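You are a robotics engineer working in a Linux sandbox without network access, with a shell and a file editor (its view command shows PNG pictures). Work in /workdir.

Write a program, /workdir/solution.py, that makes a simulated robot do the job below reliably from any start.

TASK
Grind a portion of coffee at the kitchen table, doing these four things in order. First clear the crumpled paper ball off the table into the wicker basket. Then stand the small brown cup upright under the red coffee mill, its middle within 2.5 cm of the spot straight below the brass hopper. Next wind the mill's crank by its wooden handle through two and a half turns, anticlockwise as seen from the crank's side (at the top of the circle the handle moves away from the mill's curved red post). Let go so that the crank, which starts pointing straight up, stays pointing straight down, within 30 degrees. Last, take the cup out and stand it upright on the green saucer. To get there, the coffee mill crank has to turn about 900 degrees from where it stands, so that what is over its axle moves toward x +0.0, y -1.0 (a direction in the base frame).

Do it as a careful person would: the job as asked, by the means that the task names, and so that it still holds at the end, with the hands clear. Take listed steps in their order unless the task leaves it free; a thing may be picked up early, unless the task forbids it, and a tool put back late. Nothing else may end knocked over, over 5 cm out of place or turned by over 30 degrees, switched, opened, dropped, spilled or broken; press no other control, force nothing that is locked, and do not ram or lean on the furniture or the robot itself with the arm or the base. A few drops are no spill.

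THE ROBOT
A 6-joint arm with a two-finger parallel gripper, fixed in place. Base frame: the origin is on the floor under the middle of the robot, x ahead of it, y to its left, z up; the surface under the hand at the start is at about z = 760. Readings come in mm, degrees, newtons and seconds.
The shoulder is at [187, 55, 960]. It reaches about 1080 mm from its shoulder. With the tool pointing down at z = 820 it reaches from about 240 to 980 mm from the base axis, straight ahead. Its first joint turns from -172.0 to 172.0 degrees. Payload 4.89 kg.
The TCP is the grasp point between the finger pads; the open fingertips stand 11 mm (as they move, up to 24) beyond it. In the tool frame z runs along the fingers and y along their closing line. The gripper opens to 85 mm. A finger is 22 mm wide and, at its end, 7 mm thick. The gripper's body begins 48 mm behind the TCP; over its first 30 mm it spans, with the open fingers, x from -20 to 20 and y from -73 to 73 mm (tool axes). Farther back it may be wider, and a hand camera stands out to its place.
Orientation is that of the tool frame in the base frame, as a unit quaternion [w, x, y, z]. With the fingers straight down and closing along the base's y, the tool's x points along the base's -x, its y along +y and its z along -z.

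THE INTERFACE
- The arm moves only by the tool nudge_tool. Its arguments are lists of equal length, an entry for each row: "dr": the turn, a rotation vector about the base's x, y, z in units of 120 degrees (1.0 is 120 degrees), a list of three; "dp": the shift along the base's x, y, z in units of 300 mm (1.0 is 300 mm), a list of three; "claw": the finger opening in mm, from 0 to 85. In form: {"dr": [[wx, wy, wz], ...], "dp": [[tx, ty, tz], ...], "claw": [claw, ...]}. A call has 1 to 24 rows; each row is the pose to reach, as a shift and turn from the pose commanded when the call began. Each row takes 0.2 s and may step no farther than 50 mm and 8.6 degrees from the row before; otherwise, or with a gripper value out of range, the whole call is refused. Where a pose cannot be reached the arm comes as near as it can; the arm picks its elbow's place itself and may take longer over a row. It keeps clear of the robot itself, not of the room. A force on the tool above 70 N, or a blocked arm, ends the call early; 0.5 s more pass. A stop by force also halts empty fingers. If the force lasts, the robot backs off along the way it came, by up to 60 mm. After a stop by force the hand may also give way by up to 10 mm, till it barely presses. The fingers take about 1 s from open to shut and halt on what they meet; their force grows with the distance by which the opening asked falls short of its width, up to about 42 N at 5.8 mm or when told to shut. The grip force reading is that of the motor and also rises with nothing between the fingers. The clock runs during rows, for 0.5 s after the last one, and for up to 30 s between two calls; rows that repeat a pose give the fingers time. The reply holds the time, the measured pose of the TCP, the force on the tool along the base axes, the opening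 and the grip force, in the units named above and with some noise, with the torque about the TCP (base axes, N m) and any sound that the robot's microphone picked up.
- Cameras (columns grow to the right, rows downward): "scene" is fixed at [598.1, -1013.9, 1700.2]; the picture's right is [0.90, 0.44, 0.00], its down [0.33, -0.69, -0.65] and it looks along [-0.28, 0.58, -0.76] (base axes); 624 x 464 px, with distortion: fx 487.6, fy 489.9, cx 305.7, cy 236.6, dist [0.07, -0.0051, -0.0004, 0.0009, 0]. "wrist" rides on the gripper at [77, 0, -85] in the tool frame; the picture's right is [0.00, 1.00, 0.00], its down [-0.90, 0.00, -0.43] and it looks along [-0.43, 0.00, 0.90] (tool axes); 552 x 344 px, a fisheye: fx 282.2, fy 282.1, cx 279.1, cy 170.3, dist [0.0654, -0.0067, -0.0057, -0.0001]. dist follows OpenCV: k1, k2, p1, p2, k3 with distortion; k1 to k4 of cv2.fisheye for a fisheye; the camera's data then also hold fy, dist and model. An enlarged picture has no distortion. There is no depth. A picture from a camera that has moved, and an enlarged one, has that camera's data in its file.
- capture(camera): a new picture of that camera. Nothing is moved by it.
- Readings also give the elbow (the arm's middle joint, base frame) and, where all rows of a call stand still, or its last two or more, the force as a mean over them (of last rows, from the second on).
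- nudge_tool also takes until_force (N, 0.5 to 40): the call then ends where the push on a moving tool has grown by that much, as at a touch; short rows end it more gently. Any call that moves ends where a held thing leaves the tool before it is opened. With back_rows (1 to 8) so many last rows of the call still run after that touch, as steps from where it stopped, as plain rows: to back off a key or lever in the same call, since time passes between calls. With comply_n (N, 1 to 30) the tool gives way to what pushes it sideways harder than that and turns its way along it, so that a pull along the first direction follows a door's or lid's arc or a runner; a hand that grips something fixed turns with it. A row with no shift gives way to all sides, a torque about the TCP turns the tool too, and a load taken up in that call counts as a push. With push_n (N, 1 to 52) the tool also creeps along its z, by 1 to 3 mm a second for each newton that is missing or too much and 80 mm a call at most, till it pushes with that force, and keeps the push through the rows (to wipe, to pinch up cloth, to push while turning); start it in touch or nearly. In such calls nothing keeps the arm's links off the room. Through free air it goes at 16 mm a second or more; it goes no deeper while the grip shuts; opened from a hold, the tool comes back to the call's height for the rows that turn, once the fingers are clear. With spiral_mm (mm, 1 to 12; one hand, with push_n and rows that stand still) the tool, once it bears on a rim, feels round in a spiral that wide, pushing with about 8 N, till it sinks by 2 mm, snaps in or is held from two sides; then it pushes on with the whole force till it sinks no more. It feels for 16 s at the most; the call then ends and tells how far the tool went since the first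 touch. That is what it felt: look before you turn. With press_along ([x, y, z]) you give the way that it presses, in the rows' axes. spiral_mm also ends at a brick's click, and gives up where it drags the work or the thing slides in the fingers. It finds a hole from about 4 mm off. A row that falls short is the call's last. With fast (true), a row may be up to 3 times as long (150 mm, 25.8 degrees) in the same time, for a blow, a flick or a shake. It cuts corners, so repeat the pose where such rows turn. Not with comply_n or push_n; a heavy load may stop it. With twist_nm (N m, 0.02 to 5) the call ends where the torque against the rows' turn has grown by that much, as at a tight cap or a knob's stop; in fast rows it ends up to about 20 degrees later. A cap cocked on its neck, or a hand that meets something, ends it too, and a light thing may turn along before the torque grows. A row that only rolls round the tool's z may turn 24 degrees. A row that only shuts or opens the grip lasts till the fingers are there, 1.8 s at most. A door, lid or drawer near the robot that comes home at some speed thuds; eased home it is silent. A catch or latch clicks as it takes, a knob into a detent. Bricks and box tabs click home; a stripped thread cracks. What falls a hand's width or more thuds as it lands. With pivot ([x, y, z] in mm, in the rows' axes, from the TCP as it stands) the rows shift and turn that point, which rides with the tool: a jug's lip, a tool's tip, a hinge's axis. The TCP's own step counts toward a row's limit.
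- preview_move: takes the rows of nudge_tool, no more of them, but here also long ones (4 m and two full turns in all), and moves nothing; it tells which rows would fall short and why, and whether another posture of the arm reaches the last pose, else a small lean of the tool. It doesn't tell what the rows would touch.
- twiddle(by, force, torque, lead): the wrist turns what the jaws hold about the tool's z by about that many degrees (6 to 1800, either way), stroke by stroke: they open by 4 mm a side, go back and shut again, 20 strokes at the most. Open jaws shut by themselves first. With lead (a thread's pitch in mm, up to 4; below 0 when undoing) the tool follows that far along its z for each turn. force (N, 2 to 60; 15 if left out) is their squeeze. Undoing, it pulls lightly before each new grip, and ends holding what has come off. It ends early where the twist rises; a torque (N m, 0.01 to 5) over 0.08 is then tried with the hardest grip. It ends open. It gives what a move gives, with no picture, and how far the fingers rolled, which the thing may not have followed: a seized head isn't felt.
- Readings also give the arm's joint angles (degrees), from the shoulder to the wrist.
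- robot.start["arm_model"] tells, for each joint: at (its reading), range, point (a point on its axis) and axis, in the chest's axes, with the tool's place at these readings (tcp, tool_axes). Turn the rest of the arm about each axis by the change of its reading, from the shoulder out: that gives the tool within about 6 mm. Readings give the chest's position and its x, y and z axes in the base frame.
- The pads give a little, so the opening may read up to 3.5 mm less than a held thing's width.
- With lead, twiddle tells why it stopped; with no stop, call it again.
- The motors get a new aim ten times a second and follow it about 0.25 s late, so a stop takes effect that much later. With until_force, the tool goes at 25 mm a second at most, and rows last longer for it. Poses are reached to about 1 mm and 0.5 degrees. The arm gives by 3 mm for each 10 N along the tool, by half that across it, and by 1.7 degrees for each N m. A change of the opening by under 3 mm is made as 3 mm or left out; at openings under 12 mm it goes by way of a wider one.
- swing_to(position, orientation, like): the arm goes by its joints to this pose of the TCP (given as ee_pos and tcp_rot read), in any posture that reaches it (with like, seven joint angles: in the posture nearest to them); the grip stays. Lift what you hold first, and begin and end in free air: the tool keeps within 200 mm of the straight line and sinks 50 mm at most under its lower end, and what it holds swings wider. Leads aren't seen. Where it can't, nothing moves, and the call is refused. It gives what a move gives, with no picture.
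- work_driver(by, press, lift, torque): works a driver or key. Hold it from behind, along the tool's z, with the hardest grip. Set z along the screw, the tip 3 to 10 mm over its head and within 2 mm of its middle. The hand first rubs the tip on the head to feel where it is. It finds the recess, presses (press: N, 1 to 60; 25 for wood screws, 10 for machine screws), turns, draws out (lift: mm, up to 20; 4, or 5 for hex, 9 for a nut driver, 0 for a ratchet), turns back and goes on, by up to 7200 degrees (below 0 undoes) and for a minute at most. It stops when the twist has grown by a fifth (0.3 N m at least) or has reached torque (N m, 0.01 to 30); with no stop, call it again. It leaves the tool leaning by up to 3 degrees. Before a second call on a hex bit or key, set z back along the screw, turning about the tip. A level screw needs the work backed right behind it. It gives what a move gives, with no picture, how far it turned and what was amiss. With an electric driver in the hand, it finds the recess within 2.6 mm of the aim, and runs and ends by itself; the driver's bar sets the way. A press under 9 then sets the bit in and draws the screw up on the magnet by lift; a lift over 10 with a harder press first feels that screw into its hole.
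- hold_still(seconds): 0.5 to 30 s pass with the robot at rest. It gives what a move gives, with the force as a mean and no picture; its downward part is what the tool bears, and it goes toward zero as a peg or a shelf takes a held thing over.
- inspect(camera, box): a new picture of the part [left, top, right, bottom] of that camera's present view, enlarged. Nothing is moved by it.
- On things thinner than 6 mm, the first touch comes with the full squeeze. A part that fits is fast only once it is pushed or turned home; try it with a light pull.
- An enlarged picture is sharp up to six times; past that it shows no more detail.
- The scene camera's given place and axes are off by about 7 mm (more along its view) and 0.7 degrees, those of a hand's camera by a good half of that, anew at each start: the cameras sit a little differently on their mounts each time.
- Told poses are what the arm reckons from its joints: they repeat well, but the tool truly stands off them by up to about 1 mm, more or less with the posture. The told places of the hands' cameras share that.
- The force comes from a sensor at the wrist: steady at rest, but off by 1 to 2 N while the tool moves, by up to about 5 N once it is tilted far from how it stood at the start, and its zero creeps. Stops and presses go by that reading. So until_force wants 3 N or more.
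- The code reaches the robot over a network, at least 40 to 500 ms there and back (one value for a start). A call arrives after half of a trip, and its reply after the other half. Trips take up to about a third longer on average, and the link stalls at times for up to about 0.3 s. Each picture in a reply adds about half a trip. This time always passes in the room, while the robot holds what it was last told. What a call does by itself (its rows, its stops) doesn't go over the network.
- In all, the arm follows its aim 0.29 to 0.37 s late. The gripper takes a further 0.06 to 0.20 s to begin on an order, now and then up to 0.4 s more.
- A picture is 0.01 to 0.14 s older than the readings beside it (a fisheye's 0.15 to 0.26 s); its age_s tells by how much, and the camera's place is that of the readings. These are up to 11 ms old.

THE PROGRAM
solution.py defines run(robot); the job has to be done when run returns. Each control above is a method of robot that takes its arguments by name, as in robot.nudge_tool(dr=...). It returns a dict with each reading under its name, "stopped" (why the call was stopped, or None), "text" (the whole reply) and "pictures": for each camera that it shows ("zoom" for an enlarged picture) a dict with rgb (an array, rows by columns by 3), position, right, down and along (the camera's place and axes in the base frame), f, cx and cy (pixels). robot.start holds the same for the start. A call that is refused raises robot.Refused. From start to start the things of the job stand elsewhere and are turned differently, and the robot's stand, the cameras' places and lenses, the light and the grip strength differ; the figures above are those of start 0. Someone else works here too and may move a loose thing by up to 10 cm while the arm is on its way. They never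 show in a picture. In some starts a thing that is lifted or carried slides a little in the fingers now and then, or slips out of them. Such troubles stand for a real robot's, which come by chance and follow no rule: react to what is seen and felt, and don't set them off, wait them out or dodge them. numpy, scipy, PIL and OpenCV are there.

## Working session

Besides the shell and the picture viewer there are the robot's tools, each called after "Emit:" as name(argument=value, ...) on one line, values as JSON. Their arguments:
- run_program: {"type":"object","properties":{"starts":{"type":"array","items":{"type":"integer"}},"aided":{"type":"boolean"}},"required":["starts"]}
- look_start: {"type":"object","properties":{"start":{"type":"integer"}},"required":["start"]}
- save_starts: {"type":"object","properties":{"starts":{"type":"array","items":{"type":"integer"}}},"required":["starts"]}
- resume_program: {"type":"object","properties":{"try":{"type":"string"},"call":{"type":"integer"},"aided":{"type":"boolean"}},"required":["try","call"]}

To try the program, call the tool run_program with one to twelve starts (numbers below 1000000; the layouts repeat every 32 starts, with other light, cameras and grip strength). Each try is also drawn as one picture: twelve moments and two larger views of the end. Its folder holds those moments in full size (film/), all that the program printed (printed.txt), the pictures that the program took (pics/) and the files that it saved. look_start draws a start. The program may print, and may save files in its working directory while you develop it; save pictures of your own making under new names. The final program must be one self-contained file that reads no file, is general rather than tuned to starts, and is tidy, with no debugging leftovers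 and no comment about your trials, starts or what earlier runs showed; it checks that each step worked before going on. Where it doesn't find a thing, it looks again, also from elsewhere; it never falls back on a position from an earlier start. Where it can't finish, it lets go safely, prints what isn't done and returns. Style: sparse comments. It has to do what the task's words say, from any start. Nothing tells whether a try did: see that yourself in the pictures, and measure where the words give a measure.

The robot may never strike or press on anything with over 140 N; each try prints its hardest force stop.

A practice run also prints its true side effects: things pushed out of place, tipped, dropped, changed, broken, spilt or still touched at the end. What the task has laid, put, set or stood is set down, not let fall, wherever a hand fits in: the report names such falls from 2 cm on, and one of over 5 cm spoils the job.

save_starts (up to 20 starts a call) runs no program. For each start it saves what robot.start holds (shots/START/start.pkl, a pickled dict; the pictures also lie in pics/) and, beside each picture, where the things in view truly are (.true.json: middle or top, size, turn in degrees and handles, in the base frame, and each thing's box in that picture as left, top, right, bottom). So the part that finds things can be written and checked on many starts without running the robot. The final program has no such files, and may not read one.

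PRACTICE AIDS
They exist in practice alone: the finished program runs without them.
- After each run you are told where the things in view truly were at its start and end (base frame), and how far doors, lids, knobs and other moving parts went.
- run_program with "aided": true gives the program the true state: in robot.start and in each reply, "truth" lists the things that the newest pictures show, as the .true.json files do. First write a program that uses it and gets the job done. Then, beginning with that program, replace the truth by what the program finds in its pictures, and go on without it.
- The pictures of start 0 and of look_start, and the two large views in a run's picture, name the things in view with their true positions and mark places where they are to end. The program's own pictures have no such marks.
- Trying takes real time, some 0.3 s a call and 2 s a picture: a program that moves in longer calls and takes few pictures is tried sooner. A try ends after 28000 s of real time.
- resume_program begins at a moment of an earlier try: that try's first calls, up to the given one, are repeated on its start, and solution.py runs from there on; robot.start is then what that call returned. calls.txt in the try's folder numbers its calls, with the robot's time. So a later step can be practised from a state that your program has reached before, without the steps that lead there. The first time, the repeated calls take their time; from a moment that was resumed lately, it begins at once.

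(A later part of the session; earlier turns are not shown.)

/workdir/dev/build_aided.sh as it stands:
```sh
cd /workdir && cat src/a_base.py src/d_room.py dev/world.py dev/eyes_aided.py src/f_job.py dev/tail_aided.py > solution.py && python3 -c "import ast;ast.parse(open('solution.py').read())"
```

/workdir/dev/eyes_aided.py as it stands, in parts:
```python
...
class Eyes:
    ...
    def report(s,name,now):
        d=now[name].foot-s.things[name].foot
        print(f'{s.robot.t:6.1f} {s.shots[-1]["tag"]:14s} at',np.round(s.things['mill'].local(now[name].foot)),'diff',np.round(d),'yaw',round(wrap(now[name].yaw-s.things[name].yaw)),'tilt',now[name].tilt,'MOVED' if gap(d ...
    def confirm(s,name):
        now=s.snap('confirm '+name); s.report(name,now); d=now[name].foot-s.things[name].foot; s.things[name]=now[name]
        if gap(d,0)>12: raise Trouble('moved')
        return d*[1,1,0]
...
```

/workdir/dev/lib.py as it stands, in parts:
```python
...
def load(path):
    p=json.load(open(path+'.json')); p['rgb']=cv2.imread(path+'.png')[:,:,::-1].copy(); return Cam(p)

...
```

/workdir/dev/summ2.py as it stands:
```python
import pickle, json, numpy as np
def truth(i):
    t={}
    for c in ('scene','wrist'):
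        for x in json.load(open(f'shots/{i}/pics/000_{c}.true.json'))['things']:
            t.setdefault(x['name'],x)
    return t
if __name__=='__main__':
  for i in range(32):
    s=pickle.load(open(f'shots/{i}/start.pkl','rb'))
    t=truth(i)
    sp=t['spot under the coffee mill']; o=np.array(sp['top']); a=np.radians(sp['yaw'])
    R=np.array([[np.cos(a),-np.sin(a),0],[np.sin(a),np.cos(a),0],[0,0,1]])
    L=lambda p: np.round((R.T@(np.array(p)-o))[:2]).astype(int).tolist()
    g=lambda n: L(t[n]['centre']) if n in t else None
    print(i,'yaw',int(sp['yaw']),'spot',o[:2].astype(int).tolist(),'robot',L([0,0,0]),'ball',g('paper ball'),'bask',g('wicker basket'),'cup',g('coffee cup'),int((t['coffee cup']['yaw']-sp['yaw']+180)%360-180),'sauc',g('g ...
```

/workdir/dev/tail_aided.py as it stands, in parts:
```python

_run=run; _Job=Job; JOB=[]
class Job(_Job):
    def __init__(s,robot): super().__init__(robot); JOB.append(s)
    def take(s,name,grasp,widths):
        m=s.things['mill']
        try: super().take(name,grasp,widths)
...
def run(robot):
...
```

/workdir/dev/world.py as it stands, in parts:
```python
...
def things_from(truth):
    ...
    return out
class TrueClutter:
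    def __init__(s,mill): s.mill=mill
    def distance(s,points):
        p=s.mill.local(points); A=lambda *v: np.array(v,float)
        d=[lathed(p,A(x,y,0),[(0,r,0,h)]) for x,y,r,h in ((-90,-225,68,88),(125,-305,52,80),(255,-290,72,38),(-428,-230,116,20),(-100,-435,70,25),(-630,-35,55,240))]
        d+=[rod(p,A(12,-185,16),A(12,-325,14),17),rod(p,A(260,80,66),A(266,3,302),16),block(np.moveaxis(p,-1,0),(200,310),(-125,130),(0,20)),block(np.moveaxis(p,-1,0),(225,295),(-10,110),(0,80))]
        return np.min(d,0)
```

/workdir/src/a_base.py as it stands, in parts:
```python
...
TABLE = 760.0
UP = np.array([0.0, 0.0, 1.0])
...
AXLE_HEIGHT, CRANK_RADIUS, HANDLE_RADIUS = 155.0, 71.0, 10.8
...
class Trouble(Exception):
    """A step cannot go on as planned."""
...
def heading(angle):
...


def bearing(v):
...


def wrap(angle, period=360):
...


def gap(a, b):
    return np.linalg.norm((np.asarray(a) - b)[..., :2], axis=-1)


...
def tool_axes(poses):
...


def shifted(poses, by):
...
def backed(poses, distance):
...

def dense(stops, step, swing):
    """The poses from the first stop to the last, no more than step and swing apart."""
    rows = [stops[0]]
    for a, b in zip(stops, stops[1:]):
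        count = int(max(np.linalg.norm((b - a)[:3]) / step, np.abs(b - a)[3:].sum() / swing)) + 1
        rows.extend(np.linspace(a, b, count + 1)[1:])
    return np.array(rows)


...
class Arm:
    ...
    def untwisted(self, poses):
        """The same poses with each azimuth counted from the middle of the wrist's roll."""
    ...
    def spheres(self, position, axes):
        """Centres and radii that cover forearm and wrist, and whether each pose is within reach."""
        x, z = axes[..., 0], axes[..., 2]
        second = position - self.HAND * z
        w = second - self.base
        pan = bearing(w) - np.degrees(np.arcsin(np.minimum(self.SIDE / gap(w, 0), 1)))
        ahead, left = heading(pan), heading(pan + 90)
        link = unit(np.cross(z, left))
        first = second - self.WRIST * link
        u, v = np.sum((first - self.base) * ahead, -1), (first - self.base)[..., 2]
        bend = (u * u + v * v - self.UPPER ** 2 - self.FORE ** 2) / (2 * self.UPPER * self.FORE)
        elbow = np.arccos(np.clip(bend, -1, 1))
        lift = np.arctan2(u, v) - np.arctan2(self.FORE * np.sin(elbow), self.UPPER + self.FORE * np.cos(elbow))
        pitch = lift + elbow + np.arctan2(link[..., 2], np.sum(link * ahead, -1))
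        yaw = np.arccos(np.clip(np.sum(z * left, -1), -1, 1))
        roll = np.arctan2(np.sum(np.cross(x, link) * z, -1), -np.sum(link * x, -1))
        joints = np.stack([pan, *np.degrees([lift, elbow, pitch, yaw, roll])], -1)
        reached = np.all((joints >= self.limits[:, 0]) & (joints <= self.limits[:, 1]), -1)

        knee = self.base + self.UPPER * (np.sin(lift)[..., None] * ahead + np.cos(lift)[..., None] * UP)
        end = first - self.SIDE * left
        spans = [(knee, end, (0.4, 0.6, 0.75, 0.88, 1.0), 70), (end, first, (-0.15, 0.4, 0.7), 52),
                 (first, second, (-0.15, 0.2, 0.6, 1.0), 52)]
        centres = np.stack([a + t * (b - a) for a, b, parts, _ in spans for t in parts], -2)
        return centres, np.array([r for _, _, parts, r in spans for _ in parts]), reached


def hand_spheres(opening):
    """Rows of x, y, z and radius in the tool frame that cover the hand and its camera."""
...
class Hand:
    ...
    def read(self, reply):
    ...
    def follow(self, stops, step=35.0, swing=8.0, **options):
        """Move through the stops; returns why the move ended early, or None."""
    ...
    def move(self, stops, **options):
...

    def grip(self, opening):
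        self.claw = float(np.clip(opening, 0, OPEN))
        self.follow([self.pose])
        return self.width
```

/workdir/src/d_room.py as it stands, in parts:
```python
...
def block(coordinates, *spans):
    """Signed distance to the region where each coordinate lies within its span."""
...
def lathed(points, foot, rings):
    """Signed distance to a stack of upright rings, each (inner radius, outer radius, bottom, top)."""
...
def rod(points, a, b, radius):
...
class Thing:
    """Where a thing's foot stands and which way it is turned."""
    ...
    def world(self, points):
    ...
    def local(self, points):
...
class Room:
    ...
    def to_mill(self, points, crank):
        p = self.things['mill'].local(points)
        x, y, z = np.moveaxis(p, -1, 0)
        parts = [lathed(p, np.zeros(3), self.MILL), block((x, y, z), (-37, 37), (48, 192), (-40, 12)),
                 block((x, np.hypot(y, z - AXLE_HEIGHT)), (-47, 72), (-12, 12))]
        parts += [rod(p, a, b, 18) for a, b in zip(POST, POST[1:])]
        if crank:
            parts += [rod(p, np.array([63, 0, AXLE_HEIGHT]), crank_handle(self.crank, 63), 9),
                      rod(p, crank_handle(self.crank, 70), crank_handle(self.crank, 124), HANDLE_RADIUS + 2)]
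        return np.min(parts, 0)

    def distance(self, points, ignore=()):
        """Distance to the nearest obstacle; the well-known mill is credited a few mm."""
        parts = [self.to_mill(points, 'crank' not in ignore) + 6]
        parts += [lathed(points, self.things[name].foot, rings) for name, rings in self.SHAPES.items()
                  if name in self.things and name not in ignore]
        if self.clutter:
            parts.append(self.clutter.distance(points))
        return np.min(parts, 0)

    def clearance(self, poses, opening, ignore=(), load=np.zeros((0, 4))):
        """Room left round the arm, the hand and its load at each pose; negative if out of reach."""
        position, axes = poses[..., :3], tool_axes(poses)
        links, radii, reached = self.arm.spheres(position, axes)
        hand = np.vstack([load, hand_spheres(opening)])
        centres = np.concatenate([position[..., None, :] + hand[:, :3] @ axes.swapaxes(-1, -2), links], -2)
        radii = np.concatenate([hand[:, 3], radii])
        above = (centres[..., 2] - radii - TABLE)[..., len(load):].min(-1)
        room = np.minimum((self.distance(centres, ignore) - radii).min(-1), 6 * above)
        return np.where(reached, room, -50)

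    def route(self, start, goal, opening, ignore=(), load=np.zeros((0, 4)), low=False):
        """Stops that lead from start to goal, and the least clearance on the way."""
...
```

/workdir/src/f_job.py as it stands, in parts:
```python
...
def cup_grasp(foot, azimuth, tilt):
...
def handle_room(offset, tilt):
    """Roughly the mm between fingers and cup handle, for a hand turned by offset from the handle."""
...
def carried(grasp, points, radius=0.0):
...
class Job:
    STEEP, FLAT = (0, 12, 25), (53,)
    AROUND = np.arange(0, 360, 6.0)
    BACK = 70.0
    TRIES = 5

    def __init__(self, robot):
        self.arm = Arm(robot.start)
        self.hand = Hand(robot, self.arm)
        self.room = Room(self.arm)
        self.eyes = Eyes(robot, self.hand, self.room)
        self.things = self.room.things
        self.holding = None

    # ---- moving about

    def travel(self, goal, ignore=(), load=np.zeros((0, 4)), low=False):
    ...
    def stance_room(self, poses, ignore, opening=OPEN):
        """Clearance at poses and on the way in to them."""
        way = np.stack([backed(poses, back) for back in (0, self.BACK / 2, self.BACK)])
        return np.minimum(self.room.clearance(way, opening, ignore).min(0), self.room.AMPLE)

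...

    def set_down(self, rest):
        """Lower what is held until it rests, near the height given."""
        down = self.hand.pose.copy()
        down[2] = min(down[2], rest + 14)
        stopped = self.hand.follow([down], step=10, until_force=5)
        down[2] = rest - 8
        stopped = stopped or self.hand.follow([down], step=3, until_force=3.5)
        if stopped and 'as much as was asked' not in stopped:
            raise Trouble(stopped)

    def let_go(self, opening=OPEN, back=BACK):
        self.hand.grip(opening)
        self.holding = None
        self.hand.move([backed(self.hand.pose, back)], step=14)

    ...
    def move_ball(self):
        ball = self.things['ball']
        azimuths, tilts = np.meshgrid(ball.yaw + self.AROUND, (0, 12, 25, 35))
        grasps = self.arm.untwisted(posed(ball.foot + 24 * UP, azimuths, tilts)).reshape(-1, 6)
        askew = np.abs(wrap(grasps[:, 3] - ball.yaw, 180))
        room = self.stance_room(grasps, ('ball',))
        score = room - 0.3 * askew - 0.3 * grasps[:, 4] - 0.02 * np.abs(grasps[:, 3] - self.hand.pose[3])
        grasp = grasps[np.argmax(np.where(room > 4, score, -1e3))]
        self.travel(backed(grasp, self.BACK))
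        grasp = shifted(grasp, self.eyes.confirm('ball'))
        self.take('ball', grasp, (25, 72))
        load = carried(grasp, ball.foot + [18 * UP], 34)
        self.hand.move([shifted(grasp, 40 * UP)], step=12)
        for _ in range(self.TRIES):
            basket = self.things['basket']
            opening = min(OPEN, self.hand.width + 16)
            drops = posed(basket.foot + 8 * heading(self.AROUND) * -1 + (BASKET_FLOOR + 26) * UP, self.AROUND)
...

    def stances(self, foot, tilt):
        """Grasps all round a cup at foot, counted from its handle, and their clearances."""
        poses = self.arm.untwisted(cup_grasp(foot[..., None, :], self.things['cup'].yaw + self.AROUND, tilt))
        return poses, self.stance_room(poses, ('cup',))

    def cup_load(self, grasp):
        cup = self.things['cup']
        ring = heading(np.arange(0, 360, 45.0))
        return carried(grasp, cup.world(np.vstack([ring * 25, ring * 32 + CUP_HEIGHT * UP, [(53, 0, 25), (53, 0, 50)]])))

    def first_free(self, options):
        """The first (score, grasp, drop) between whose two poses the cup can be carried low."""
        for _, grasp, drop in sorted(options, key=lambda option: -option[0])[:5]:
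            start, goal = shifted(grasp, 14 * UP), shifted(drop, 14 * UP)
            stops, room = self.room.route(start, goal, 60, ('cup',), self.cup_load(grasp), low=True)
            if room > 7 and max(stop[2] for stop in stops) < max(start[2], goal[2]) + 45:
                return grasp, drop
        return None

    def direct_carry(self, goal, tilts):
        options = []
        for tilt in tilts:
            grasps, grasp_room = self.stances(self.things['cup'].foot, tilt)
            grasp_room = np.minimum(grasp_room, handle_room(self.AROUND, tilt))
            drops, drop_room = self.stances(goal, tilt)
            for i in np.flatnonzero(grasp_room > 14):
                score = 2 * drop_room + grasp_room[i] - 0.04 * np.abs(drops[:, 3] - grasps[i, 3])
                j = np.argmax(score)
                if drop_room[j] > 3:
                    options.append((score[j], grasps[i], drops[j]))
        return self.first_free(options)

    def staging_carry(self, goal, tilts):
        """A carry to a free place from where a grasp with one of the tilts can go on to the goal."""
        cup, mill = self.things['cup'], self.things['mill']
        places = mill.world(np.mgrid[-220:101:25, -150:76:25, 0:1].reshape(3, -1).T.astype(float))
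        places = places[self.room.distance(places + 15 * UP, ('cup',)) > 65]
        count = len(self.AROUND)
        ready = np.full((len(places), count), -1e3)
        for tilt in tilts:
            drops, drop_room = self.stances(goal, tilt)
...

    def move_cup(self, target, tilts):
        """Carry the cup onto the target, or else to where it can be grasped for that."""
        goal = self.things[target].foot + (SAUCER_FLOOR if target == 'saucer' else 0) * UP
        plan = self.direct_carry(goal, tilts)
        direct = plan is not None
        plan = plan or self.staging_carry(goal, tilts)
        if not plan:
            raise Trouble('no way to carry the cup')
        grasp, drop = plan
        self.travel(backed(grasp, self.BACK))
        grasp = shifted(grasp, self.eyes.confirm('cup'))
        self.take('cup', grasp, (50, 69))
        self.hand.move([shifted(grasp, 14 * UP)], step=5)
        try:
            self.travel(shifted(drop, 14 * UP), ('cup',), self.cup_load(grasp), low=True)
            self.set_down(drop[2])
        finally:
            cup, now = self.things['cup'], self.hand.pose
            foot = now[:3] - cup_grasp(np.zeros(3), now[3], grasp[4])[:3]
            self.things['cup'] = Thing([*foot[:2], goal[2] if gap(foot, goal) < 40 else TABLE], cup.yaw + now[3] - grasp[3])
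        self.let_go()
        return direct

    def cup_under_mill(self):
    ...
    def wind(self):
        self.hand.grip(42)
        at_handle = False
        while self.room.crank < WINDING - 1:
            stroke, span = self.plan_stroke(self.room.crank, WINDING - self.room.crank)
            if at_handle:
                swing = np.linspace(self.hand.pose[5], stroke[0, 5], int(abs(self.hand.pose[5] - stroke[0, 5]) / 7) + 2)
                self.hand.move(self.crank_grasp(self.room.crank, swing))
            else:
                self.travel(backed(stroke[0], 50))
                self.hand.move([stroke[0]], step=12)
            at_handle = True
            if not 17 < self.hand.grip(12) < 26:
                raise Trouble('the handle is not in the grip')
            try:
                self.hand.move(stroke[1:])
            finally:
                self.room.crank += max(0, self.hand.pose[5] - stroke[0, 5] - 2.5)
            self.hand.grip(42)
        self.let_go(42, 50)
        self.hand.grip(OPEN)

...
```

Emit:
run_program(starts=[0], aided=true)

```text
start 0: the program ran to its end; ended at 234 s after 151 calls; force stops 0; side effects: none; picture: runs/018_start0/film.png
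truly, at the start (base frame, mm): paper ball middle [220.0, -781.0, 778.0], turned 56.0 degrees; wicker basket middle [240.0, -365.0, 812.0], turned -101.0 degrees; coffee cup middle [430.0, -530.0, 789.0], turned -63.0 degrees; spot under the coffee mill top [470.0, -445.0, 760.0], turned 0.0 degrees; coffee mill crank middle [550.0, -445.0, 963.0], turned to 0.0 degrees (shut 0.0, open 360.0); glass saucer middle [600.0, -600.0, 771.0], turned 0.0 degrees; nutcracker lever middle [730.0, -410.0, 950.0], turned to 0.0 degrees (shut 0.0, open 76.0)
truly, at the end (base frame, mm): paper ball middle [226.0, -367.0, 784.0], turned 69.0 degrees; wicker basket middle [240.0, -365.0, 812.0], turned -101.0 degrees; coffee cup middle [246.0, -556.0, 789.0], turned -111.0 degrees; spot under the coffee mill top [470.0, -445.0, 760.0], turned 0.0 degrees; coffee mill crank middle [550.0, -445.0, 963.0], turned to 0.0 degrees (shut 0.0, open 360.0); glass saucer middle [600.0, -600.0, 771.0], turned 0.0 degrees; mortar middle [380.0, -670.0, 804.0], turned 0.0 degrees; glass plate middle [42.0, -675.0, 770.0], turned 0.0 degrees; pestle middle [484.0, -695.0, 776.0], turned 0.0 degrees
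truly, parts that move: coffee mill crank turns from 0 (shut) to 360 (open) degrees: 0 at the start, 0 to 0 on the way, 0 at the end; nutcracker lever turns from 0 (shut) to 76 (open) degrees: 0 at the start, 0 to 0 on the way, 0 at the end
  29.7 look ball      at [-250. -336.    0.] diff [0. 0. 0.] yaw 0 tilt 0 
  33.7 confirm ball   at [-250. -336.    0.] diff [0. 0. 0.] yaw 0 tilt 0 
  take ball az 56 tilt 0.0 delta 0 width 34.0
  49.8 still basket   at [-230.   80.    0.] diff [0. 0. 0.] yaw 0 tilt 0 
  set down dz 1.6 az 54 width 33.7
  65.7 look ball      at [-244.   78.    6.] diff [-9.  4. -3.] yaw 69 tilt 0 
  69.0 look basket    at [-230.   80.    0.] diff [0. 0. 0.] yaw 0 tilt 0 
  75.5 look cup       at [-45. -75.   0.] diff [0. 0. 0.] yaw 0 tilt 0 
  86.0 confirm cup    at [-45. -75.   0.] diff [0. 0. 0.] yaw 0 tilt 0 
  take cup az 279 tilt 12.0 delta -18 width 65.2
  set down dz -0.2 az 231 width 65.2
 105.4 look cup       at [-220. -101.    0.] diff [-0. -1.  0.] yaw 0 tilt 0 
 113.8 confirm cup    at [-220. -101.    0.] diff [0. 0. 0.] yaw 0 tilt 0 
  take cup az 249 tilt 12.0 delta 0 width 62.5
  set down dz -0.3 az 249 width 62.8
 131.1 look cup       at [-220. -100.    0.] diff [ 0. -0.  0.] yaw 0 tilt 0 
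 138.7 confirm cup    at [-220. -100.    0.] diff [0. 0. 0.] yaw 0 tilt 0 
  take cup az 249 tilt 12.0 delta 0 width 62.5
  set down dz 0.2 az 249 width 62.5
 156.3 look cup       at [-219. -101.    0.] diff [ 0. -1.  0.] yaw 0 tilt 0 
 164.2 confirm cup    at [-219. -101.    0.] diff [0. 0. 0.] yaw 0 tilt 0 
  take cup az 249 tilt 12.0 delta 0 width 61.9
  set down dz 14.4 az 249 width 62.5
 180.8 look cup       at [-222.  -97.    0.] diff [-2.  3.  0.] yaw 0 tilt 0 
 188.6 confirm cup    at [-222.  -97.    0.] diff [0. 0. 0.] yaw 0 tilt 0 
  take cup az 249 tilt 12.0 delta 0 width 62.5
  set down dz -0.2 az 249 width 62.8
 205.9 look cup       at [-219. -101.    0.] diff [ 1. -1.  0.] yaw 0 tilt 0 
 214.0 confirm cup    at [-219. -101.    0.] diff [0. 0. 0.] yaw 0 tilt 0 
  take cup az 249 tilt 12.0 delta 0 width 61.9
  set down dz 0.6 az 249 width 61.9
 231.3 look cup       at [-220. -101.    0.] diff [ 0. -0.  0.] yaw 0 tilt 0 
Stopped (it did not hold). Not done: stand the cup under the mill; wind the crank; stand the cup on the saucer
t 233.5 calls 152
```

```bash
cd /workdir && python3 - <<'EOF'
import re
s=open('src/f_job.py').read()
a=s.index("    def stances(self, foot, tilt):"); b=s.index("    def move_cup(self")
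new='''    def stances(self, foot, tilt):
        """Grasps all round a cup at foot, counted from its handle, and their clearances."""
        poses = self.arm.untwisted(cup_grasp(foot[..., None, :], self.things['cup'].yaw + self.AROUND, tilt))
        return poses, self.stance_room(poses, ('cup',))

    def cup_load(self, tilt):
        ring = heading(np.arange(0, 360, 45.0))
        outline = np.vstack([ring * 25, ring * 45 + 22 * UP, ring * 45 + 55 * UP])
        return carried(cup_grasp(np.zeros(3), 0.0, tilt), outline)

    def straight_room(self, grasps, drops, tilt):
        way = shifted(np.linspace(grasps, drops, 9), self.LIFT * UP)
        return self.room.clearance(way, 62, ('cup', 'saucer'), self.cup_load(tilt)).min(0)

    def best_carry(self, options):
        """Of (room at the ends, preference, grasp, drop), the one with most room all the way, and that room."""
        best = -1e3, None, None
        for room, _, grasp, drop in sorted(options, key=lambda option: -min(option[0], self.ENOUGH) - option[1])[:4]:
            start, goal = shifted(grasp, self.LIFT * UP), shifted(drop, self.LIFT * UP)
            if min(room, self.ENOUGH) > best[0]:
                stops, between = self.room.route(start, goal, 62, ('cup',), self.cup_load(grasp[4]), low=True)
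                rise = max(stop[2] for stop in stops) - max(start[2], goal[2])
                room = min(room, between + 3, self.ENOUGH) - max(0, rise - 25) / 5
                best = max(best, (room, grasp, drop), key=lambda option: option[0])
        return best

    def direct_carry(self, goal, tilts):
        options = []
        for tilt in tilts:
            grasps, grasp_room = self.stances(self.things['cup'].foot, tilt)
            grasp_room = np.minimum(grasp_room, handle_room(self.AROUND, tilt))
            drops, drop_room = self.stances(goal, tilt)
            for i in np.flatnonzero(grasp_room > 0):
                liking = 0.2 * (drop_room + grasp_room[i]) - 0.01 * np.abs(drops[:, 3] - grasps[i, 3])
                j = np.argmax(np.minimum(drop_room, self.ENOUGH) + liking)
                between = min(self.straight_room(grasps[i], drops[j], tilt), self.ENOUGH)
                options.append((min(grasp_room[i], drop_room[j]), liking[j] + 0.1 * between, grasps[i], drops[j]))
        return self.best_carry(options)

    def staging_carry(self, goal, tilts):
        """A carry to a free place from where a new grasp takes the cup straight to the goal."""
        cup, mill = self.things['cup'], self.things['mill']
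        places = mill.world(np.mgrid[-200:101:20, -140:81:20, 0:1].reshape(3, -1).T.astype(float))
        places = places[self.room.distance(places + 15 * UP, ('cup',)) > 60]
        ready = np.full((len(places), len(self.AROUND)), -1e3)
        for tilt in tilts:
            drops, drop_room = self.stances(goal, tilt)
            for j in np.flatnonzero(drop_room > min(drop_room.max(), self.ENOUGH) - 3)[::1 if tilt > 45 else 2]:
                grasps = cup_grasp(places, drops[j, 3], tilt)
                room = np.minimum(self.stance_room(grasps, ('cup',)), self.straight_room(grasps, drops[j], tilt) + 3)
                fit = handle_room(self.AROUND[j] - self.AROUND, tilt) - 6
                ready = np.maximum(ready, np.minimum(np.minimum(room, drop_room[j])[:, None], fit))
        useful = ready.max(1) > ready.max() - 8
        places, ready = places[useful], ready[useful]
        options = []
        for tilt in self.STEEP + self.FLAT:
            grasps, grasp_room = self.stances(cup.foot, tilt)
            grasp_room = np.minimum(grasp_room, handle_room(self.AROUND, tilt))
            if grasp_room.max() < 0:
                continue
            drops, drop_room = self.stances(places, tilt)
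            for i in np.flatnonzero(grasp_room > min(grasp_room.max() - 3, self.ENOUGH)):
                rooms = np.broadcast_arrays(grasp_room[i], drop_room, np.roll(ready, i, 1))
                room = np.min(rooms, 0).ravel()
                liking = (0.2 * np.sum(rooms, 0) - 0.01 * np.abs(drops[..., 3] - grasps[i, 3])
                          - 0.005 * (gap(places, cup.foot) + gap(places, goal))[:, None]).ravel()
                top = np.argsort(-np.minimum(room, self.ENOUGH) - liking)[:40:2]
                ends = drops.reshape(-1, 6)[top]
                between = np.minimum(self.straight_room(grasps[i], ends, tilt), self.ENOUGH)
                k = np.argmax(np.minimum(room[top], self.ENOUGH) + liking[top] + 0.3 * between)
                options.append((room[top[k]], liking[top[k]] + 0.3 * between[k], grasps[i], ends[k]))
        return self.best_carry(options)

'''
s=s[:a]+new+s[b:]
s=s.replace('''        plan = self.direct_carry(goal, tilts)
        direct = plan is not None
        plan = plan or self.staging_carry(goal, tilts)
        if not plan:
            raise Trouble('no way to carry the cup')
        grasp, drop = plan
''','''        room, grasp, drop = self.direct_carry(goal, tilts)
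        if room < self.ENOUGH - 3:
            staged = self.staging_carry(goal, tilts)
            if staged[0] > room + 3:
                room, grasp, drop = staged
        if room < 1:
            raise Trouble('no way to carry the cup')
''').replace("        self.let_go()\n        return direct\n","        self.let_go()\n")
s=s.replace("shifted(grasp, 14 * UP)], step=5","shifted(grasp, self.LIFT * UP)], step=5").replace("self.travel(shifted(drop, 14 * UP), ('cup',), self.cup_load(grasp), low=True)","self.travel(shifted(drop, self.LIFT * UP), ('cup',), self.cup_load(grasp[4]), low=True)")
s=s.replace("    BACK = 70.0\n","    BACK, LIFT, ENOUGH = 70.0, 16.0, 16.0\n")
a=s.index("    def set_down(self, rest):"); b=s.index("    def let_go(")
s=s[:a]+'''    def set_down(self, rest):
        """Lower what is held until something bears it, near the height given."""
        free = self.hand.bearing_force()
        down = self.hand.pose.copy()
        down[2] = rest - 6
        for _ in range(6):
            stopped = self.hand.follow([down], step=3 if self.hand.pose[2] < rest + 25 else 5, until_force=3.5)
            if stopped and 'as much as was asked' not in stopped:
                raise Trouble(stopped)
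            if not stopped or self.hand.pose[2] < rest + 2 or self.hand.bearing_force() > free + 4:
                return

'''+s[b:]
open('src/f_job.py','w').write(s)
s=open('src/a_base.py').read()
s=s.replace('''    def grip(self, opening):''','''    def bearing_force(self):
        """The upward force on the hand at rest."""
        return self.robot.hold_still(seconds=0.5)['force'][2]

    def grip(self, opening):''')
open('src/a_base.py','w').write(s)
s=open('src/d_room.py').read()
a=s.index("        parts = [self.to_mill(points"); b=s.index("    def clearance(")
s=s[:a]+'''        nearest = self.clutter.distance(points) if self.clutter else np.full(points.shape[:-1], 99.0)
        for name, thing in self.things.items():
            if name == 'mill':
                near = (gap(points, thing.world(np.array([25, 50, 0]))) < 240) & (points[..., 2] < TABLE + 350)
                own = self.to_mill(points[near], 'crank' not in ignore) + 6
            elif name not in ignore:
                near = (gap(points, thing.foot) < 210) & (points[..., 2] < TABLE + 210)
                own = lathed(points[near], thing.foot, self.SHAPES[name])
            else:
                continue
            nearest[near] = np.minimum(nearest[near], own)
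        return nearest

'''+s[b:]
open('src/d_room.py','w').write(s)
s=open('src/a_base.py').read()
s=s.replace("    return np.linalg.norm((np.asarray(a) - b)[..., :2], axis=-1)","    a, b = np.asarray(a), np.asarray(b)\n    return np.sqrt((a[..., 0] - b[..., 0]) ** 2 + (a[..., 1] - b[..., 1]) ** 2)").replace("self.SIDE / gap(w, 0)","self.SIDE / gap(second, self.base)").replace('''        w = second - self.base
        pan = bearing(w) -''','''        pan = bearing(second - self.base) -''')
open('src/a_base.py','w').write(s)
s=open('dev/eyes_aided.py').read().replace("gap(d,0)","gap(d,[0,0])"); open('dev/eyes_aided.py','w').write(s)
s=open('dev/world.py').read()
s=s[:s.index("class TrueClutter")]+'''class TrueClutter:
    def __init__(s,mill):
        s.mill=mill; s.lo=np.array([-750,-600,0.]); p=np.moveaxis(np.mgrid[-750:450:6.,-600:300:6.,0:420:6.],0,-1).astype(np.float32)
        import os
        if os.path.exists('/workdir/dev/clutter.npy'): s.F=np.load('/workdir/dev/clutter.npy')
        else: s.F=s.exact(p).astype(np.float32); np.save('/workdir/dev/clutter.npy',s.F)
    def distance(s,points):
        i=np.clip(np.rint((s.mill.local(points)-s.lo)/6).astype(int),0,np.array(s.F.shape)-1)
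        return s.F[i[...,0],i[...,1],i[...,2]].astype(float)
    def exact(s,p):
        A=lambda *v: np.array(v,float)
        d=[lathed(p,A(x,y,0),[(0,r,0,h)]) for x,y,r,h in ((-90,-225,68,88),(125,-305,52,80),(255,-290,72,38),(-428,-230,116,20),(-100,-435,70,25),(-630,-35,55,240))]
        d+=[rod(p,A(12,-185,16),A(12,-325,14),17),rod(p,A(260,80,66),A(266,3,302),16),block(np.moveaxis(p,-1,0),(200,310),(-125,130),(0,20)),block(np.moveaxis(p,-1,0),(225,295),(-10,110),(0,80))]
        return np.min(d,0)
'''
open('dev/world.py','w').write(s)
EOF
cat > dev/plan_test.py <<'EOF'
import sys,pickle,time; sys.path.insert(0,'/workdir/dev')
from summ2 import truth
for f in ('src/a_base.py','src/d_room.py','dev/world.py','src/f_job.py'): exec(open('/workdir/'+f).read())
np.set_printoptions(linewidth=250,suppress=True)
class Eyes:
    def __init__(s,*a): pass
def job_for(i):
    class R: start=pickle.load(open(f'/workdir/shots/{i}/start.pkl','rb'))
    j=Job(R); j.things.update(things_from(truth(i))); j.room.clutter=TrueClutter(j.things['mill']); del j.things['ball']; return j
def carry(j,target,tilts):
    m=j.things['mill']; out=''
    for k in range(3):
        goal=j.things[target].foot+(10 if target=='saucer' else 0)*UP
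        room,g,d=j.direct_carry(goal,tilts); st=False
        if room<j.ENOUGH-3:
            s=j.staging_carry(goal,tilts)
            if s[0]>room+3: room,g,d=s; st=True
        if room<1: return out+f' FAIL {room:.0f}'
        foot=d[:3]-cup_grasp(np.zeros(3),d[3],d[4])[:3]; c=j.things['cup']
        out+=f' [t{g[4]:.0f} az{(g[3]-m.yaw)%360:.0f} d{wrap(g[3]-c.yaw):.0f} -> {m.local(foot)[:2].round().astype(int)} az{(d[3]-m.yaw)%360:.0f} room {room:.0f}]'
        j.things['cup']=Thing(foot,c.yaw+d[3]-g[3])
        if not st: return out
    return out+' LOOP'
if __name__=='__main__':
  for i in map(int,sys.argv[1:]):
    j=job_for(i); t=time.time()
    print(i,carry(j,'mill',j.FLAT)); j.room.crank=900
    print('    ',carry(j,'saucer',j.STEEP),f'{time.time()-t:.1f}s',flush=True)
EOF
python3 dev/plan_test.py 0 > /dev/null; (python3 dev/plan_test.py $(seq 0 15) > /tmp/p1 2>&1 &  python3 dev/plan_test.py $(seq 16 31) > /tmp/p2 2>&1; wait); cat /tmp/p1 /tmp/p2
```

```text
0  [t12 az273 d-24 -> [-160  -80] az339 room 9] [t12 az333 d-30 -> [-160  -80] az333 room 9] [t12 az333 d-30 -> [-160  -80] az333 room 9] LOOP
      [t0 az147 d144 -> [-100  -80] az81 room 16] [t0 az273 d-24 -> [ 130 -155] az273 room 16] 13.9s
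1  [t12 az154 d-18 -> [-100   40] az202 room 15] [t53 az220 d0 -> [0 0] az220 room 15]
      [t53 az220 d0 -> [-100  -40] az202 room 15] [t12 az202 d0 -> [-100  -40] az208 room 16] [t12 az226 d18 -> [ 130 -154] az226 room 16] 31.5s
2  [t53 az241 d-168 -> [0 0] az223 room 15]
      [t53 az223 d-168 -> [-120  -40] az211 room 16] [t12 az223 d-156 -> [ 130 -155] az223 room 16] 8.3s
3  [t25 az243 d-12 -> [-80 -20] az213 room 15] [t53 az219 d-6 -> [0 0] az219 room 14]
      [t53 az225 d0 -> [-100  -40] az93 room 15] [t12 az249 d156 -> [ 130 -156] az249 room 16] 12.2s
4  [t25 az207 d-18 -> [-80 -20] az207 room 15] [t53 az219 d-6 -> [0 0] az219 room 14]
      [t53 az225 d0 -> [-120  -40] az213 room 15] [t12 az225 d12 -> [ 130 -155] az225 room 16] 9.2s
5  [t0 az164 d24 -> [-120   40] az98 room 16] [t53 az230 d156 -> [0 0] az218 room 14]
      [t53 az224 d162 -> [-100  -40] az200 room 16] [t12 az224 d-174 -> [ 130 -155] az224 room 16] 18.0s
6  [t12 az244 d168 -> [-100  -20] az238 room 15] [t53 az220 d150 -> [0 0] az220 room 15]
      [t53 az220 d150 -> [-100  -40] az202 room 15] [t12 az226 d174 -> [ 129 -155] az226 room 16] 14.0s
7  [t53 az187 d168 -> [-20 -20] az187 room 16] [t53 az187 d168 -> [-20 -20] az187 room 16] [t53 az187 d168 -> [-20 -20] az187 room 16] LOOP
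      [t53 az187 d168 -> [-80 -60] az181 room 16] [t12 az217 d-156 -> [ 130 -156] az217 room 16] 23.2s
8  [t53 az246 d-6 -> [0 0] az222 room 16]
      [t53 az222 d-6 -> [-100  -40] az204 room 16] [t12 az222 d12 -> [ 130 -154] az222 room 16] 6.4s
9  [t12 az258 d-18 -> [-100   40] az204 room 16] [t53 az228 d6 -> [0 0] az222 room 15]
      [t53 az222 d6 -> [-100  -40] az204 room 16] [t12 az216 d18 -> [ 131 -155] az222 room 15] 19.4s
10  [t0 az137 d0 -> [-120  -40] az71 room 16] [t53 az221 d150 -> [0 0] az221 room 16]
      [t53 az221 d150 -> [-60 -60] az173 room 16] [t12 az215 d-168 -> [ 130 -154] az215 room 16] 13.1s
11  [t25 az189 d-162 -> [-80 -20] az213 room 15] [t25 az171 d156 -> [-80 -20] az171 room 15] [t25 az171 d156 -> [-80 -20] az171 room 15] LOOP
      [t25 az213 d-162 -> [ 130 -155] az213 room 15] 22.1s
12  [t25 az154 d0 -> [-80 -20] az220 room 15] [t53 az220 d0 -> [0 0] az220 room 15]
      [t53 az220 d0 -> [-100  -40] az202 room 15] [t12 az220 d18 -> [ 129 -155] az220 room 16] 11.7s
13  [t53 az233 d0 -> [0 0] az221 room 16]
      [t53 az221 d0 -> [-100  -40] az203 room 16] [t12 az221 d18 -> [ 130 -155] az221 room 16] 7.3s
14  [t0 az219 d-30 -> [-140  -40] az195 room 15] [t53 az225 d0 -> [0 0] az219 room 14]
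      [t53 az225 d6 -> [-100    0] az231 room 15] [t25 az225 d0 -> [ 131 -155] az225 room 15] 13.6s
15  [t53 az233 d-156 -> [0 0] az221 room 14]
      [t53 az221 d-156 -> [-80 -60] az113 room 16] [t12 az245 d-24 -> [ 130 -154] az245 room 16] 8.6s
16  [t53 az250 d0 -> [0 0] az220 room 15]
      [t53 az220 d0 -> [-100  -40] az208 room 15] [t12 az220 d12 -> [ 130 -155] az220 room 16] 9.3s
17  [t53 az105 d-150 -> [-140  -40] az75 room 15] [t53 az225 d0 -> [0 0] az219 room 14]
      [t53 az225 d6 -> [-100  -40] az201 room 15] [t12 az201 d6 -> [ 130 -155] az213 room 16] 22.2s
18  [t53 az243 d144 -> [0 0] az219 room 14]
      [t53 az225 d150 -> [-100  -40] az201 room 15] [t12 az219 d168 -> [ 130 -155] az219 room 16] 7.3s
19  [t25 az142 d-12 -> [-80 -20] az208 room 15] [t53 az220 d0 -> [0 0] az220 room 15]
      [t53 az220 d0 -> [-100  -40] az208 room 15] [t12 az220 d12 -> [ 130 -155] az220 room 16] 11.3s
20  [t12 az199 d12 -> [-100    0] az235 room 16] [t53 az223 d0 -> [0 0] az223 room 16]
      [t53 az223 d0 -> [-100  -40] az199 room 16] [t12 az199 d0 -> [ 130 -154] az211 room 16] 17.5s
21  [t0 az70 d156 -> [-140   60] az16 room 15] [t53 az226 d6 -> [0 0] az220 room 15]
      [t53 az220 d6 -> [-100  -40] az202 room 15] [t12 az202 d6 -> [ 130 -156] az214 room 16] 22.3s
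22  [t53 az221 d150 -> [0 0] az221 room 16]
      [t53 az221 d150 -> [-120  -20] az227 room 16] [t12 az245 d168 -> [ 130 -155] az245 room 15] 9.7s
23  [t12 az211 d12 -> [-100  -20] az235 room 16] [t53 az223 d0 -> [0 0] az223 room 16]
      [t53 az223 d0 -> [-100  -40] az199 room 16] [t12 az217 d18 -> [ 130 -156] az217 room 16] 13.3s
24  [t12 az223 d-150 -> [-100  -20] az235 room 16] [t53 az223 d-162 -> [0 0] az223 room 16]
      [t53 az223 d-162 -> [-80 -60] az109 room 16] [t12 az259 d-12 -> [ 130 -155] az259 room 16] 12.4s
25  [t0 az217 d-36 -> [-160 -100] az163 room 10] [t53 az205 d6 -> [0 0] az205 room 10]
      [t53 az205 d6 -> [-60 -20] az217 room 10] [t25 az223 d12 -> [ 130 -155] az223 room 14] 13.2s
26  [t12 az215 d156 -> [-100   40] az215 room 16] [t53 az221 d162 -> [0 0] az221 room 16]
      [t53 az221 d162 -> [-100  -40] az203 room 16] [t12 az227 d-174 -> [ 130 -155] az227 room 16] 19.1s
27  [t0 az210 d162 -> [-120   40] az210 room 16] [t53 az222 d174 -> [0 0] az222 room 16]
      [t53 az222 d174 -> [-100  -40] az204 room 16] [t12 az222 d-168 -> [ 130 -155] az222 room 16] 15.9s
28  [t0 az128 d-168 -> [-140   60] az56 room 16] [t53 az224 d0 -> [0 0] az218 room 14]
      [t53 az224 d6 -> [-100  -40] az200 room 16] [t12 az200 d6 -> [ 130 -155] az212 room 16] 18.0s
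29  [t0 az237 d-150 -> [-120  -20] az237 room 15] [t53 az219 d-168 -> [0 0] az219 room 14]
      [t53 az225 d-162 -> [-120  -40] az207 room 15] [t12 az213 d-156 -> [ 130 -156] az213 room 16] 16.8s
30  [t12 az132 d24 -> [-120   20] az96 room 16] [t53 az228 d156 -> [0 0] az222 room 16]
      [t53 az222 d156 -> [-100  -40] az204 room 16] [t12 az222 d174 -> [ 130 -155] az222 room 16] 12.4s
31  [t25 az196 d-144 -> [-80 -20] az226 room 15] [t53 az220 d-150 -> [0 0] az220 room 15]
      [t53 az220 d-150 -> [-100    0] az244 room 15] [t25 az238 d-156 -> [ 130 -155] az232 room 15] 11.1s
```

```bash
cd /workdir && python3 - <<'EOF'
s=open('src/a_base.py').read()
s=s.replace('''def dense(''','''def raised(poses, distance):
    """Poses drawn up from a grasp, and a little back if the hand leans."""
    lean = np.radians(np.minimum(poses[..., 4:5], 25))
    return shifted(poses, distance * (np.cos(lean) * UP + np.sin(lean) * heading(poses[..., 3])))


def dense(''')
open('src/a_base.py','w').write(s)
s=open('src/f_job.py').read()
s=s.replace("np.stack([backed(poses, back) for back in","np.stack([raised(poses, back) for back in").replace("self.travel(backed(grasp, self.BACK))","self.travel(raised(grasp, self.BACK))").replace("BACK, LIFT, ENOUGH = 70.0","BACK, LIFT, ENOUGH = 62.0")
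s=s.replace("self.hand.move([backed(self.hand.pose, back)], step=14)","self.hand.move([raised(self.hand.pose, back)], step=14)")
s=s.replace("        self.let_go(42, 50)\n","        self.hand.move([backed(self.hand.pose, 50)], step=14)\n")
open('src/f_job.py','w').write(s)
EOF
cat > dev/t4.py <<'EOF'
exec(open('/workdir/dev/plan_test.py').read().split("if __name__")[0])
j=job_for(7); m=j.things['mill']; j.things['cup']=Thing(m.world(np.array([-20.,-20,0])),j.things['cup'].yaw)
old=j.room.route
def route(*a,**k):
    r=old(*a,**k); print(np.round([[*m.local(p[:3]),p[3]-m.yaw] for p in [a[0],*r[0]]]).tolist(),r[1]); return r
j.room.route=route
print(j.direct_carry(m.foot,j.FLAT))
print(np.round(j.stances(m.foot,53)[1]))
EOF
python3 dev/t4.py
```

```text
[[-30.0, -28.0, 55.0, 217.0], [-24.0, -21.0, 55.0, 217.0], [-17.0, -14.0, 55.0, 217.0], [-10.0, -8.0, 55.0, 217.0]] 9.860321186811685
[[-32.0, -25.0, 55.0, 205.0], [-25.0, -19.0, 55.0, 205.0], [-18.0, -12.0, 55.0, 205.0], [-12.0, -5.0, 55.0, 205.0]] 7.141887144345461
[[-31.0, -27.0, 55.0, 211.0], [-24.0, -20.0, 55.0, 211.0], [-18.0, -13.0, 55.0, 211.0], [-11.0, -7.0, 55.0, 211.0]] 6.492293396827968
[[-32.0, -24.0, 55.0, 199.0], [-25.0, -18.0, 55.0, 201.0], [-19.0, -12.0, 55.0, 203.0], [-12.0, -5.0, 55.0, 205.0]] 7.141887144345461
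(np.float64(12.860321186811685), array([235.15775614, 574.19074969, 799.        , 352.        ,  53.        ,   0.        ]), array([206.87348489, 574.19074969, 799.        , 352.        ,  53.        ,   0.        ]))
[-49. -30. -27. -29. -30. -23. -22. -23. -13. -23. -29. -39. -42. -35. -28. -20. -17. -25. -18. -19. -30. -38. -41. -35. -23. -10.   6.  17.  16.  17.  16.  17.  18.  18.  18.   9.   1.  -4.  -4.  -4.  -4.   7. -50. -50. -50. -50. -50. -50. -50.
  -3.  -5. -14. -23. -29. -31. -43. -55. -65. -67. -62.]
```

```bash
cd /workdir && cat >> dev/t4.py <<'EOF'
def explain(j,pose,opening,ignore,load):
    ax=tool_axes(pose); hand=np.vstack([load,hand_spheres(opening)]); links,radii,_=j.arm.spheres(pose[:3],ax)
    C=np.vstack([pose[:3]+hand[:,:3]@ax.T,links]); R=np.r_[hand[:,3],radii]; d=j.room.distance(C,ignore)-R
    for k in np.argsort(d)[:3]: print(k,len(load),len(hand),np.round(m.local(C[k])),R[k],round(d[k],1))
g=j.arm.untwisted(cup_grasp(m.foot,m.yaw+211,53))
explain(j,shifted(g,16*UP),62,('cup',),j.cup_load(53))
g=j.arm.untwisted(cup_grasp(j.things['cup'].foot,m.yaw+211,53))
explain(j,shifted(g,16*UP),62,('cup',),j.cup_load(53))
EOF
python3 dev/t4.py | tail -6
```

```text
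41 24 88 [-47.  -9. 147.] 0.0 6.5
40 24 88 [-42. -18. 147.] 0.0 13.9
68 24 88 [-36. -28. 147.] 0.0 17.6
41 24 88 [-67. -29. 147.] 0.0 33.2
40 24 88 [-62. -38. 147.] 0.0 36.8
63 24 88 [ -61. -108.  106.] 15.0 41.4
```

```bash
cd /workdir && python3 - <<'EOF'
s=open('src/f_job.py').read()
a=s.index("            for i in np.flatnonzero(grasp_room > 0):"); b=s.index("        return self.best_carry(options)")
s=s[:a]+'''            drops, drop_room = drops[drop_room > 0], drop_room[drop_room > 0]
            for i in np.flatnonzero(grasp_room > 0) if len(drops) else ():
                between = np.minimum(self.straight_room(grasps[i], drops, tilt), self.ENOUGH)
                liking = 0.2 * (drop_room + grasp_room[i]) + 0.3 * between - 0.01 * np.abs(drops[:, 3] - grasps[i, 3])
                j = np.argmax(np.minimum(drop_room, self.ENOUGH) + liking)
                options.append((min(grasp_room[i], drop_room[j]), liking[j], grasps[i], drops[j]))
'''+s[b:]
a=s.index("        room, grasp, drop = self.direct_carry(goal, tilts)\n"); b=s.index("        self.travel(raised(grasp, self.BACK))\n        grasp = shifted(grasp, self.eyes.confirm('cup'))")
s=s[:a]+"        grasp, drop = self.plan_carry(goal, tilts)\n"+s[b:]
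s=s.replace('''    def move_cup(self''','''    def plan_carry(self, goal, tilts):
        room, grasp, drop = self.direct_carry(goal, tilts)
        if room < (6 if self.staged else self.ENOUGH - 4):
            staging = self.staging_carry(goal, tilts)
            self.staged = staging[0] > room + 3
            if self.staged:
                room, grasp, drop = staging
        else:
            self.staged = False
        if room < 1:
            raise Trouble('no way to carry the cup')
        return grasp, drop

    def move_cup(self''').replace("        self.holding = None\n\n    # ---- moving","        self.holding, self.staged = None, False\n\n    # ---- moving")
open('src/f_job.py','w').write(s)
s=open('src/d_room.py').read()
s=s.replace("(-47, 72), (-12, 12))]","(0, 72), (-12, 12)),\n                 rod(p, np.array([-39, 0, AXLE_HEIGHT]), AXLE_HEIGHT * UP, 8)]")
open('src/d_room.py','w').write(s)
s=open('dev/plan_test.py').read()
a=s.index("        room,g,d=j.direct_carry"); b=s.index("        foot=d[:3]")
s=s[:a]+'''        try: g,d=j.plan_carry(goal,tilts)
        except Trouble: return out+' FAIL'
        st=j.staged; room=min(j.stance_room(g,('cup',)),j.stance_room(d,('cup',)),handle_room(g[3]-j.things['cup'].yaw,g[4]))
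'''+s[b:]
open('dev/plan_test.py','w').write(s)
EOF
(python3 dev/plan_test.py $(seq 0 15) > /tmp/p1 2>&1 &  python3 dev/plan_test.py $(seq 16 31) > /tmp/p2 2>&1; wait); cat /tmp/p1 /tmp/p2 | paste - - | cut -c1-260
```

```text
0  [t12 az273 d-24 -> [-60 -40] az207 room 10] [t53 az225 d-6 -> [0 0] az225 room 11]	      [t53 az225 d-6 -> [-40 -40] az213 room 17] [t25 az213 d-6 -> [ 130 -155] az213 room 15] 6.3s
1  [t53 az172 d0 -> [0 0] az214 room 18]	      [t53 az220 d6 -> [-120  -40] az214 room 18] [t12 az220 d12 -> [ 130 -154] az220 room 18] 9.4s
2  [t53 az235 d-174 -> [0 0] az223 room 18]	      [t53 az223 d-174 -> [-100  -40] az205 room 18] [t12 az223 d-156 -> [ 130 -155] az223 room 18] 10.0s
3  [t53 az93 d-162 -> [0 0] az219 room 18]	      [t53 az225 d-156 -> [-80 -20] az225 room 18] [t25 az213 d-168 -> [ 130 -156] az213 room 15] 6.8s
4  [t25 az207 d-18 -> [-80 -20] az207 room 18] [t53 az225 d0 -> [0 0] az225 room 18]	      [t53 az219 d-6 -> [-100  -40] az207 room 18] [t12 az231 d18 -> [ 130 -155] az231 room 18] 12.1s
5  [t0 az158 d18 -> [-120   40] az92 room 28] [t53 az230 d156 -> [0 0] az224 room 18]	      [t53 az218 d150 -> [-100  -40] az206 room 18] [t12 az224 d168 -> [ 130 -155] az224 room 18] 22.1s
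6  [t12 az232 d156 -> [-100  -20] az232 room 20] [t53 az232 d156 -> [0 0] az226 room 18]	      [t53 az220 d150 -> [-60 -60] az172 room 18] [t12 az208 d-174 -> [ 129 -155] az220 room 18] 13.6s
7  [t53 az187 d168 -> [0 0] az223 room 18]	      [t53 az223 d168 -> [-100  -40] az205 room 18] [t12 az217 d-180 -> [ 130 -156] az217 room 18] 8.7s
8  [t53 az252 d0 -> [0 0] az222 room 18]	      [t53 az222 d0 -> [-100  -40] az204 room 18] [t12 az222 d18 -> [ 130 -154] az222 room 18] 8.0s
9  [t12 az258 d-18 -> [-100   40] az204 room 28] [t53 az222 d0 -> [0 0] az222 room 18]	      [t53 az222 d0 -> [-100  -40] az204 room 18] [t12 az222 d18 -> [ 131 -155] az222 room 18] 18.4s
10  [t0 az137 d0 -> [-120  -40] az71 room 28] [t53 az221 d150 -> [0 0] az221 room 18]	      [t53 az221 d150 -> [-60 -60] az173 room 18] [t12 az221 d-162 -> [ 130 -154] az221 room 18] 18.6s
11  [t53 az201 d-150 -> [0 0] az219 room 18]	      [t53 az219 d-150 -> [-140  -40] az219 room 18] [t12 az213 d-156 -> [ 130 -155] az213 room 18] 8.6s
12  [t25 az154 d0 -> [-80 -20] az220 room 28] [t53 az220 d0 -> [0 0] az220 room 18]	      [t53 az220 d0 -> [-100  -40] az202 room 18] [t12 az220 d18 -> [ 129 -155] az220 room 18] 17.8s
13  [t53 az233 d0 -> [0 0] az221 room 18]	      [t53 az221 d0 -> [-100  -40] az203 room 18] [t12 az221 d18 -> [ 130 -155] az221 room 18] 9.5s
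14  [t53 az63 d174 -> [0 0] az219 room 18]	      [t53 az219 d174 -> [-100  -40] az207 room 18] [t12 az225 d-168 -> [ 131 -155] az225 room 18] 9.0s
15  [t53 az233 d-156 -> [0 0] az221 room 18]	      [t53 az221 d-156 -> [-100  -40] az209 room 18] [t12 az191 d-174 -> [ 130 -154] az227 room 18] 12.9s
16  [t53 az244 d-6 -> [0 0] az226 room 18]	      [t53 az226 d-6 -> [-100  -40] az202 room 18] [t12 az220 d12 -> [ 130 -155] az220 room 18] 10.9s
17  [t25 az237 d-18 -> [-80 -20] az207 room 18] [t53 az225 d0 -> [0 0] az225 room 18]	      [t53 az219 d-6 -> [-100  -40] az207 room 18] [t12 az219 d6 -> [ 130 -155] az219 room 18] 17.7s
18  [t53 az243 d144 -> [0 0] az225 room 18]	      [t53 az225 d144 -> [-100  -40] az207 room 18] [t12 az219 d156 -> [ 130 -155] az219 room 18] 9.0s
19  [t0 az124 d-30 -> [-140  -40] az190 room 22] [t53 az220 d0 -> [0 0] az220 room 18]	      [t53 az220 d0 -> [-120  -40] az214 room 18] [t12 az220 d6 -> [ 130 -155] az220 room 18] 13.2s
20  [t53 az199 d12 -> [0 0] az223 room 12]	      [t53 az217 d6 -> [-100  -40] az205 room 18] [t12 az217 d18 -> [ 130 -154] az217 room 18] 13.6s
21  [t0 az70 d156 -> [-140   60] az22 room 28] [t53 az226 d0 -> [0 0] az220 room 18]	      [t53 az220 d0 -> [-100  -40] az202 room 18] [t12 az220 d18 -> [ 130 -156] az220 room 18] 20.9s
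22  [t53 az215 d144 -> [0 0] az221 room 18]	      [t53 az221 d144 -> [-100  -40] az203 room 18] [t12 az227 d168 -> [ 130 -155] az227 room 18] 8.0s
23  [t53 az199 d0 -> [0 0] az223 room 18]	      [t53 az223 d0 -> [-100  -40] az205 room 18] [t12 az217 d12 -> [ 130 -156] az217 room 18] 8.3s
24  [t0 az169 d156 -> [-120  -40] az163 room 28] [t53 az223 d-144 -> [0 0] az223 room 18]	      [t53 az223 d-144 -> [-80 -60] az127 room 18] [t12 az247 d-24 -> [ 130 -155] az247 room 18] 15.2s
25  [t12 az241 d-12 -> [-80 -40] az199 room 17] [t53 az211 d0 -> [0 0] az223 room 18]	      [t53 az217 d-6 -> [-40 -40] az193 room 18] [t25 az217 d18 -> [ 130 -155] az217 room 15] 14.7s
26  [t53 az233 d174 -> [0 0] az221 room 18]	      [t53 az221 d174 -> [-100  -40] az203 room 18] [t12 az227 d-162 -> [ 130 -155] az227 room 18] 9.1s
27  [t53 az42 d-6 -> [0 0] az216 room 18]	      [t53 az222 d0 -> [-100  -40] az204 room 18] [t12 az222 d18 -> [ 130 -155] az222 room 18] 10.4s
28  [t12 az92 d156 -> [-100   40] az164 room 28] [t53 az212 d-156 -> [0 0] az218 room 18]	      [t53 az218 d-156 -> [-120  -40] az212 room 18] [t12 az212 d-156 -> [ 130 -155] az212 room 18] 21.7s
29  [t53 az177 d150 -> [0 0] az219 room 18]	      [t53 az219 d150 -> [-100  -40] az207 room 18] [t12 az225 d168 -> [ 130 -156] az225 room 18] 8.0s
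30  [t12 az132 d24 -> [-120   40] az96 room 23] [t53 az228 d156 -> [0 0] az222 room 18]	      [t53 az222 d156 -> [-60 -60] az174 room 18] [t12 az210 d-168 -> [ 130 -155] az216 room 18] 15.5s
31  [t53 az166 d-174 -> [0 0] az220 room 15]	      [t53 az220 d-174 -> [-80 -20] az220 room 18] [t25 az214 d-180 -> [ 130 -155] az214 room 15] 5.3s
```

```bash
cd /workdir && python3 - <<'EOF'
s=open('src/f_job.py').read()
s=s.replace('''                options.append((min(grasp_room[i], drop_room[j]), liking[j], grasps[i], drops[j]))
''','''                if tilt < 45 or abs(drops[j, 3] - grasps[i, 3]) < 70:
                    options.append((min(grasp_room[i], drop_room[j]), liking[j], grasps[i], drops[j]))
''')
s=s.replace("liking = (0.2 * np.sum(rooms, 0) - 0.01 * np.abs(drops[..., 3] - grasps[i, 3])","liking = (0.2 * np.sum(rooms, 0) - 0.01 * np.abs(drops[..., 3] - grasps[i, 3]) - 0.06 * tilt")
open('src/f_job.py','w').write(s)
EOF
sh dev/build_aided.sh
```

```text
(no output)
```

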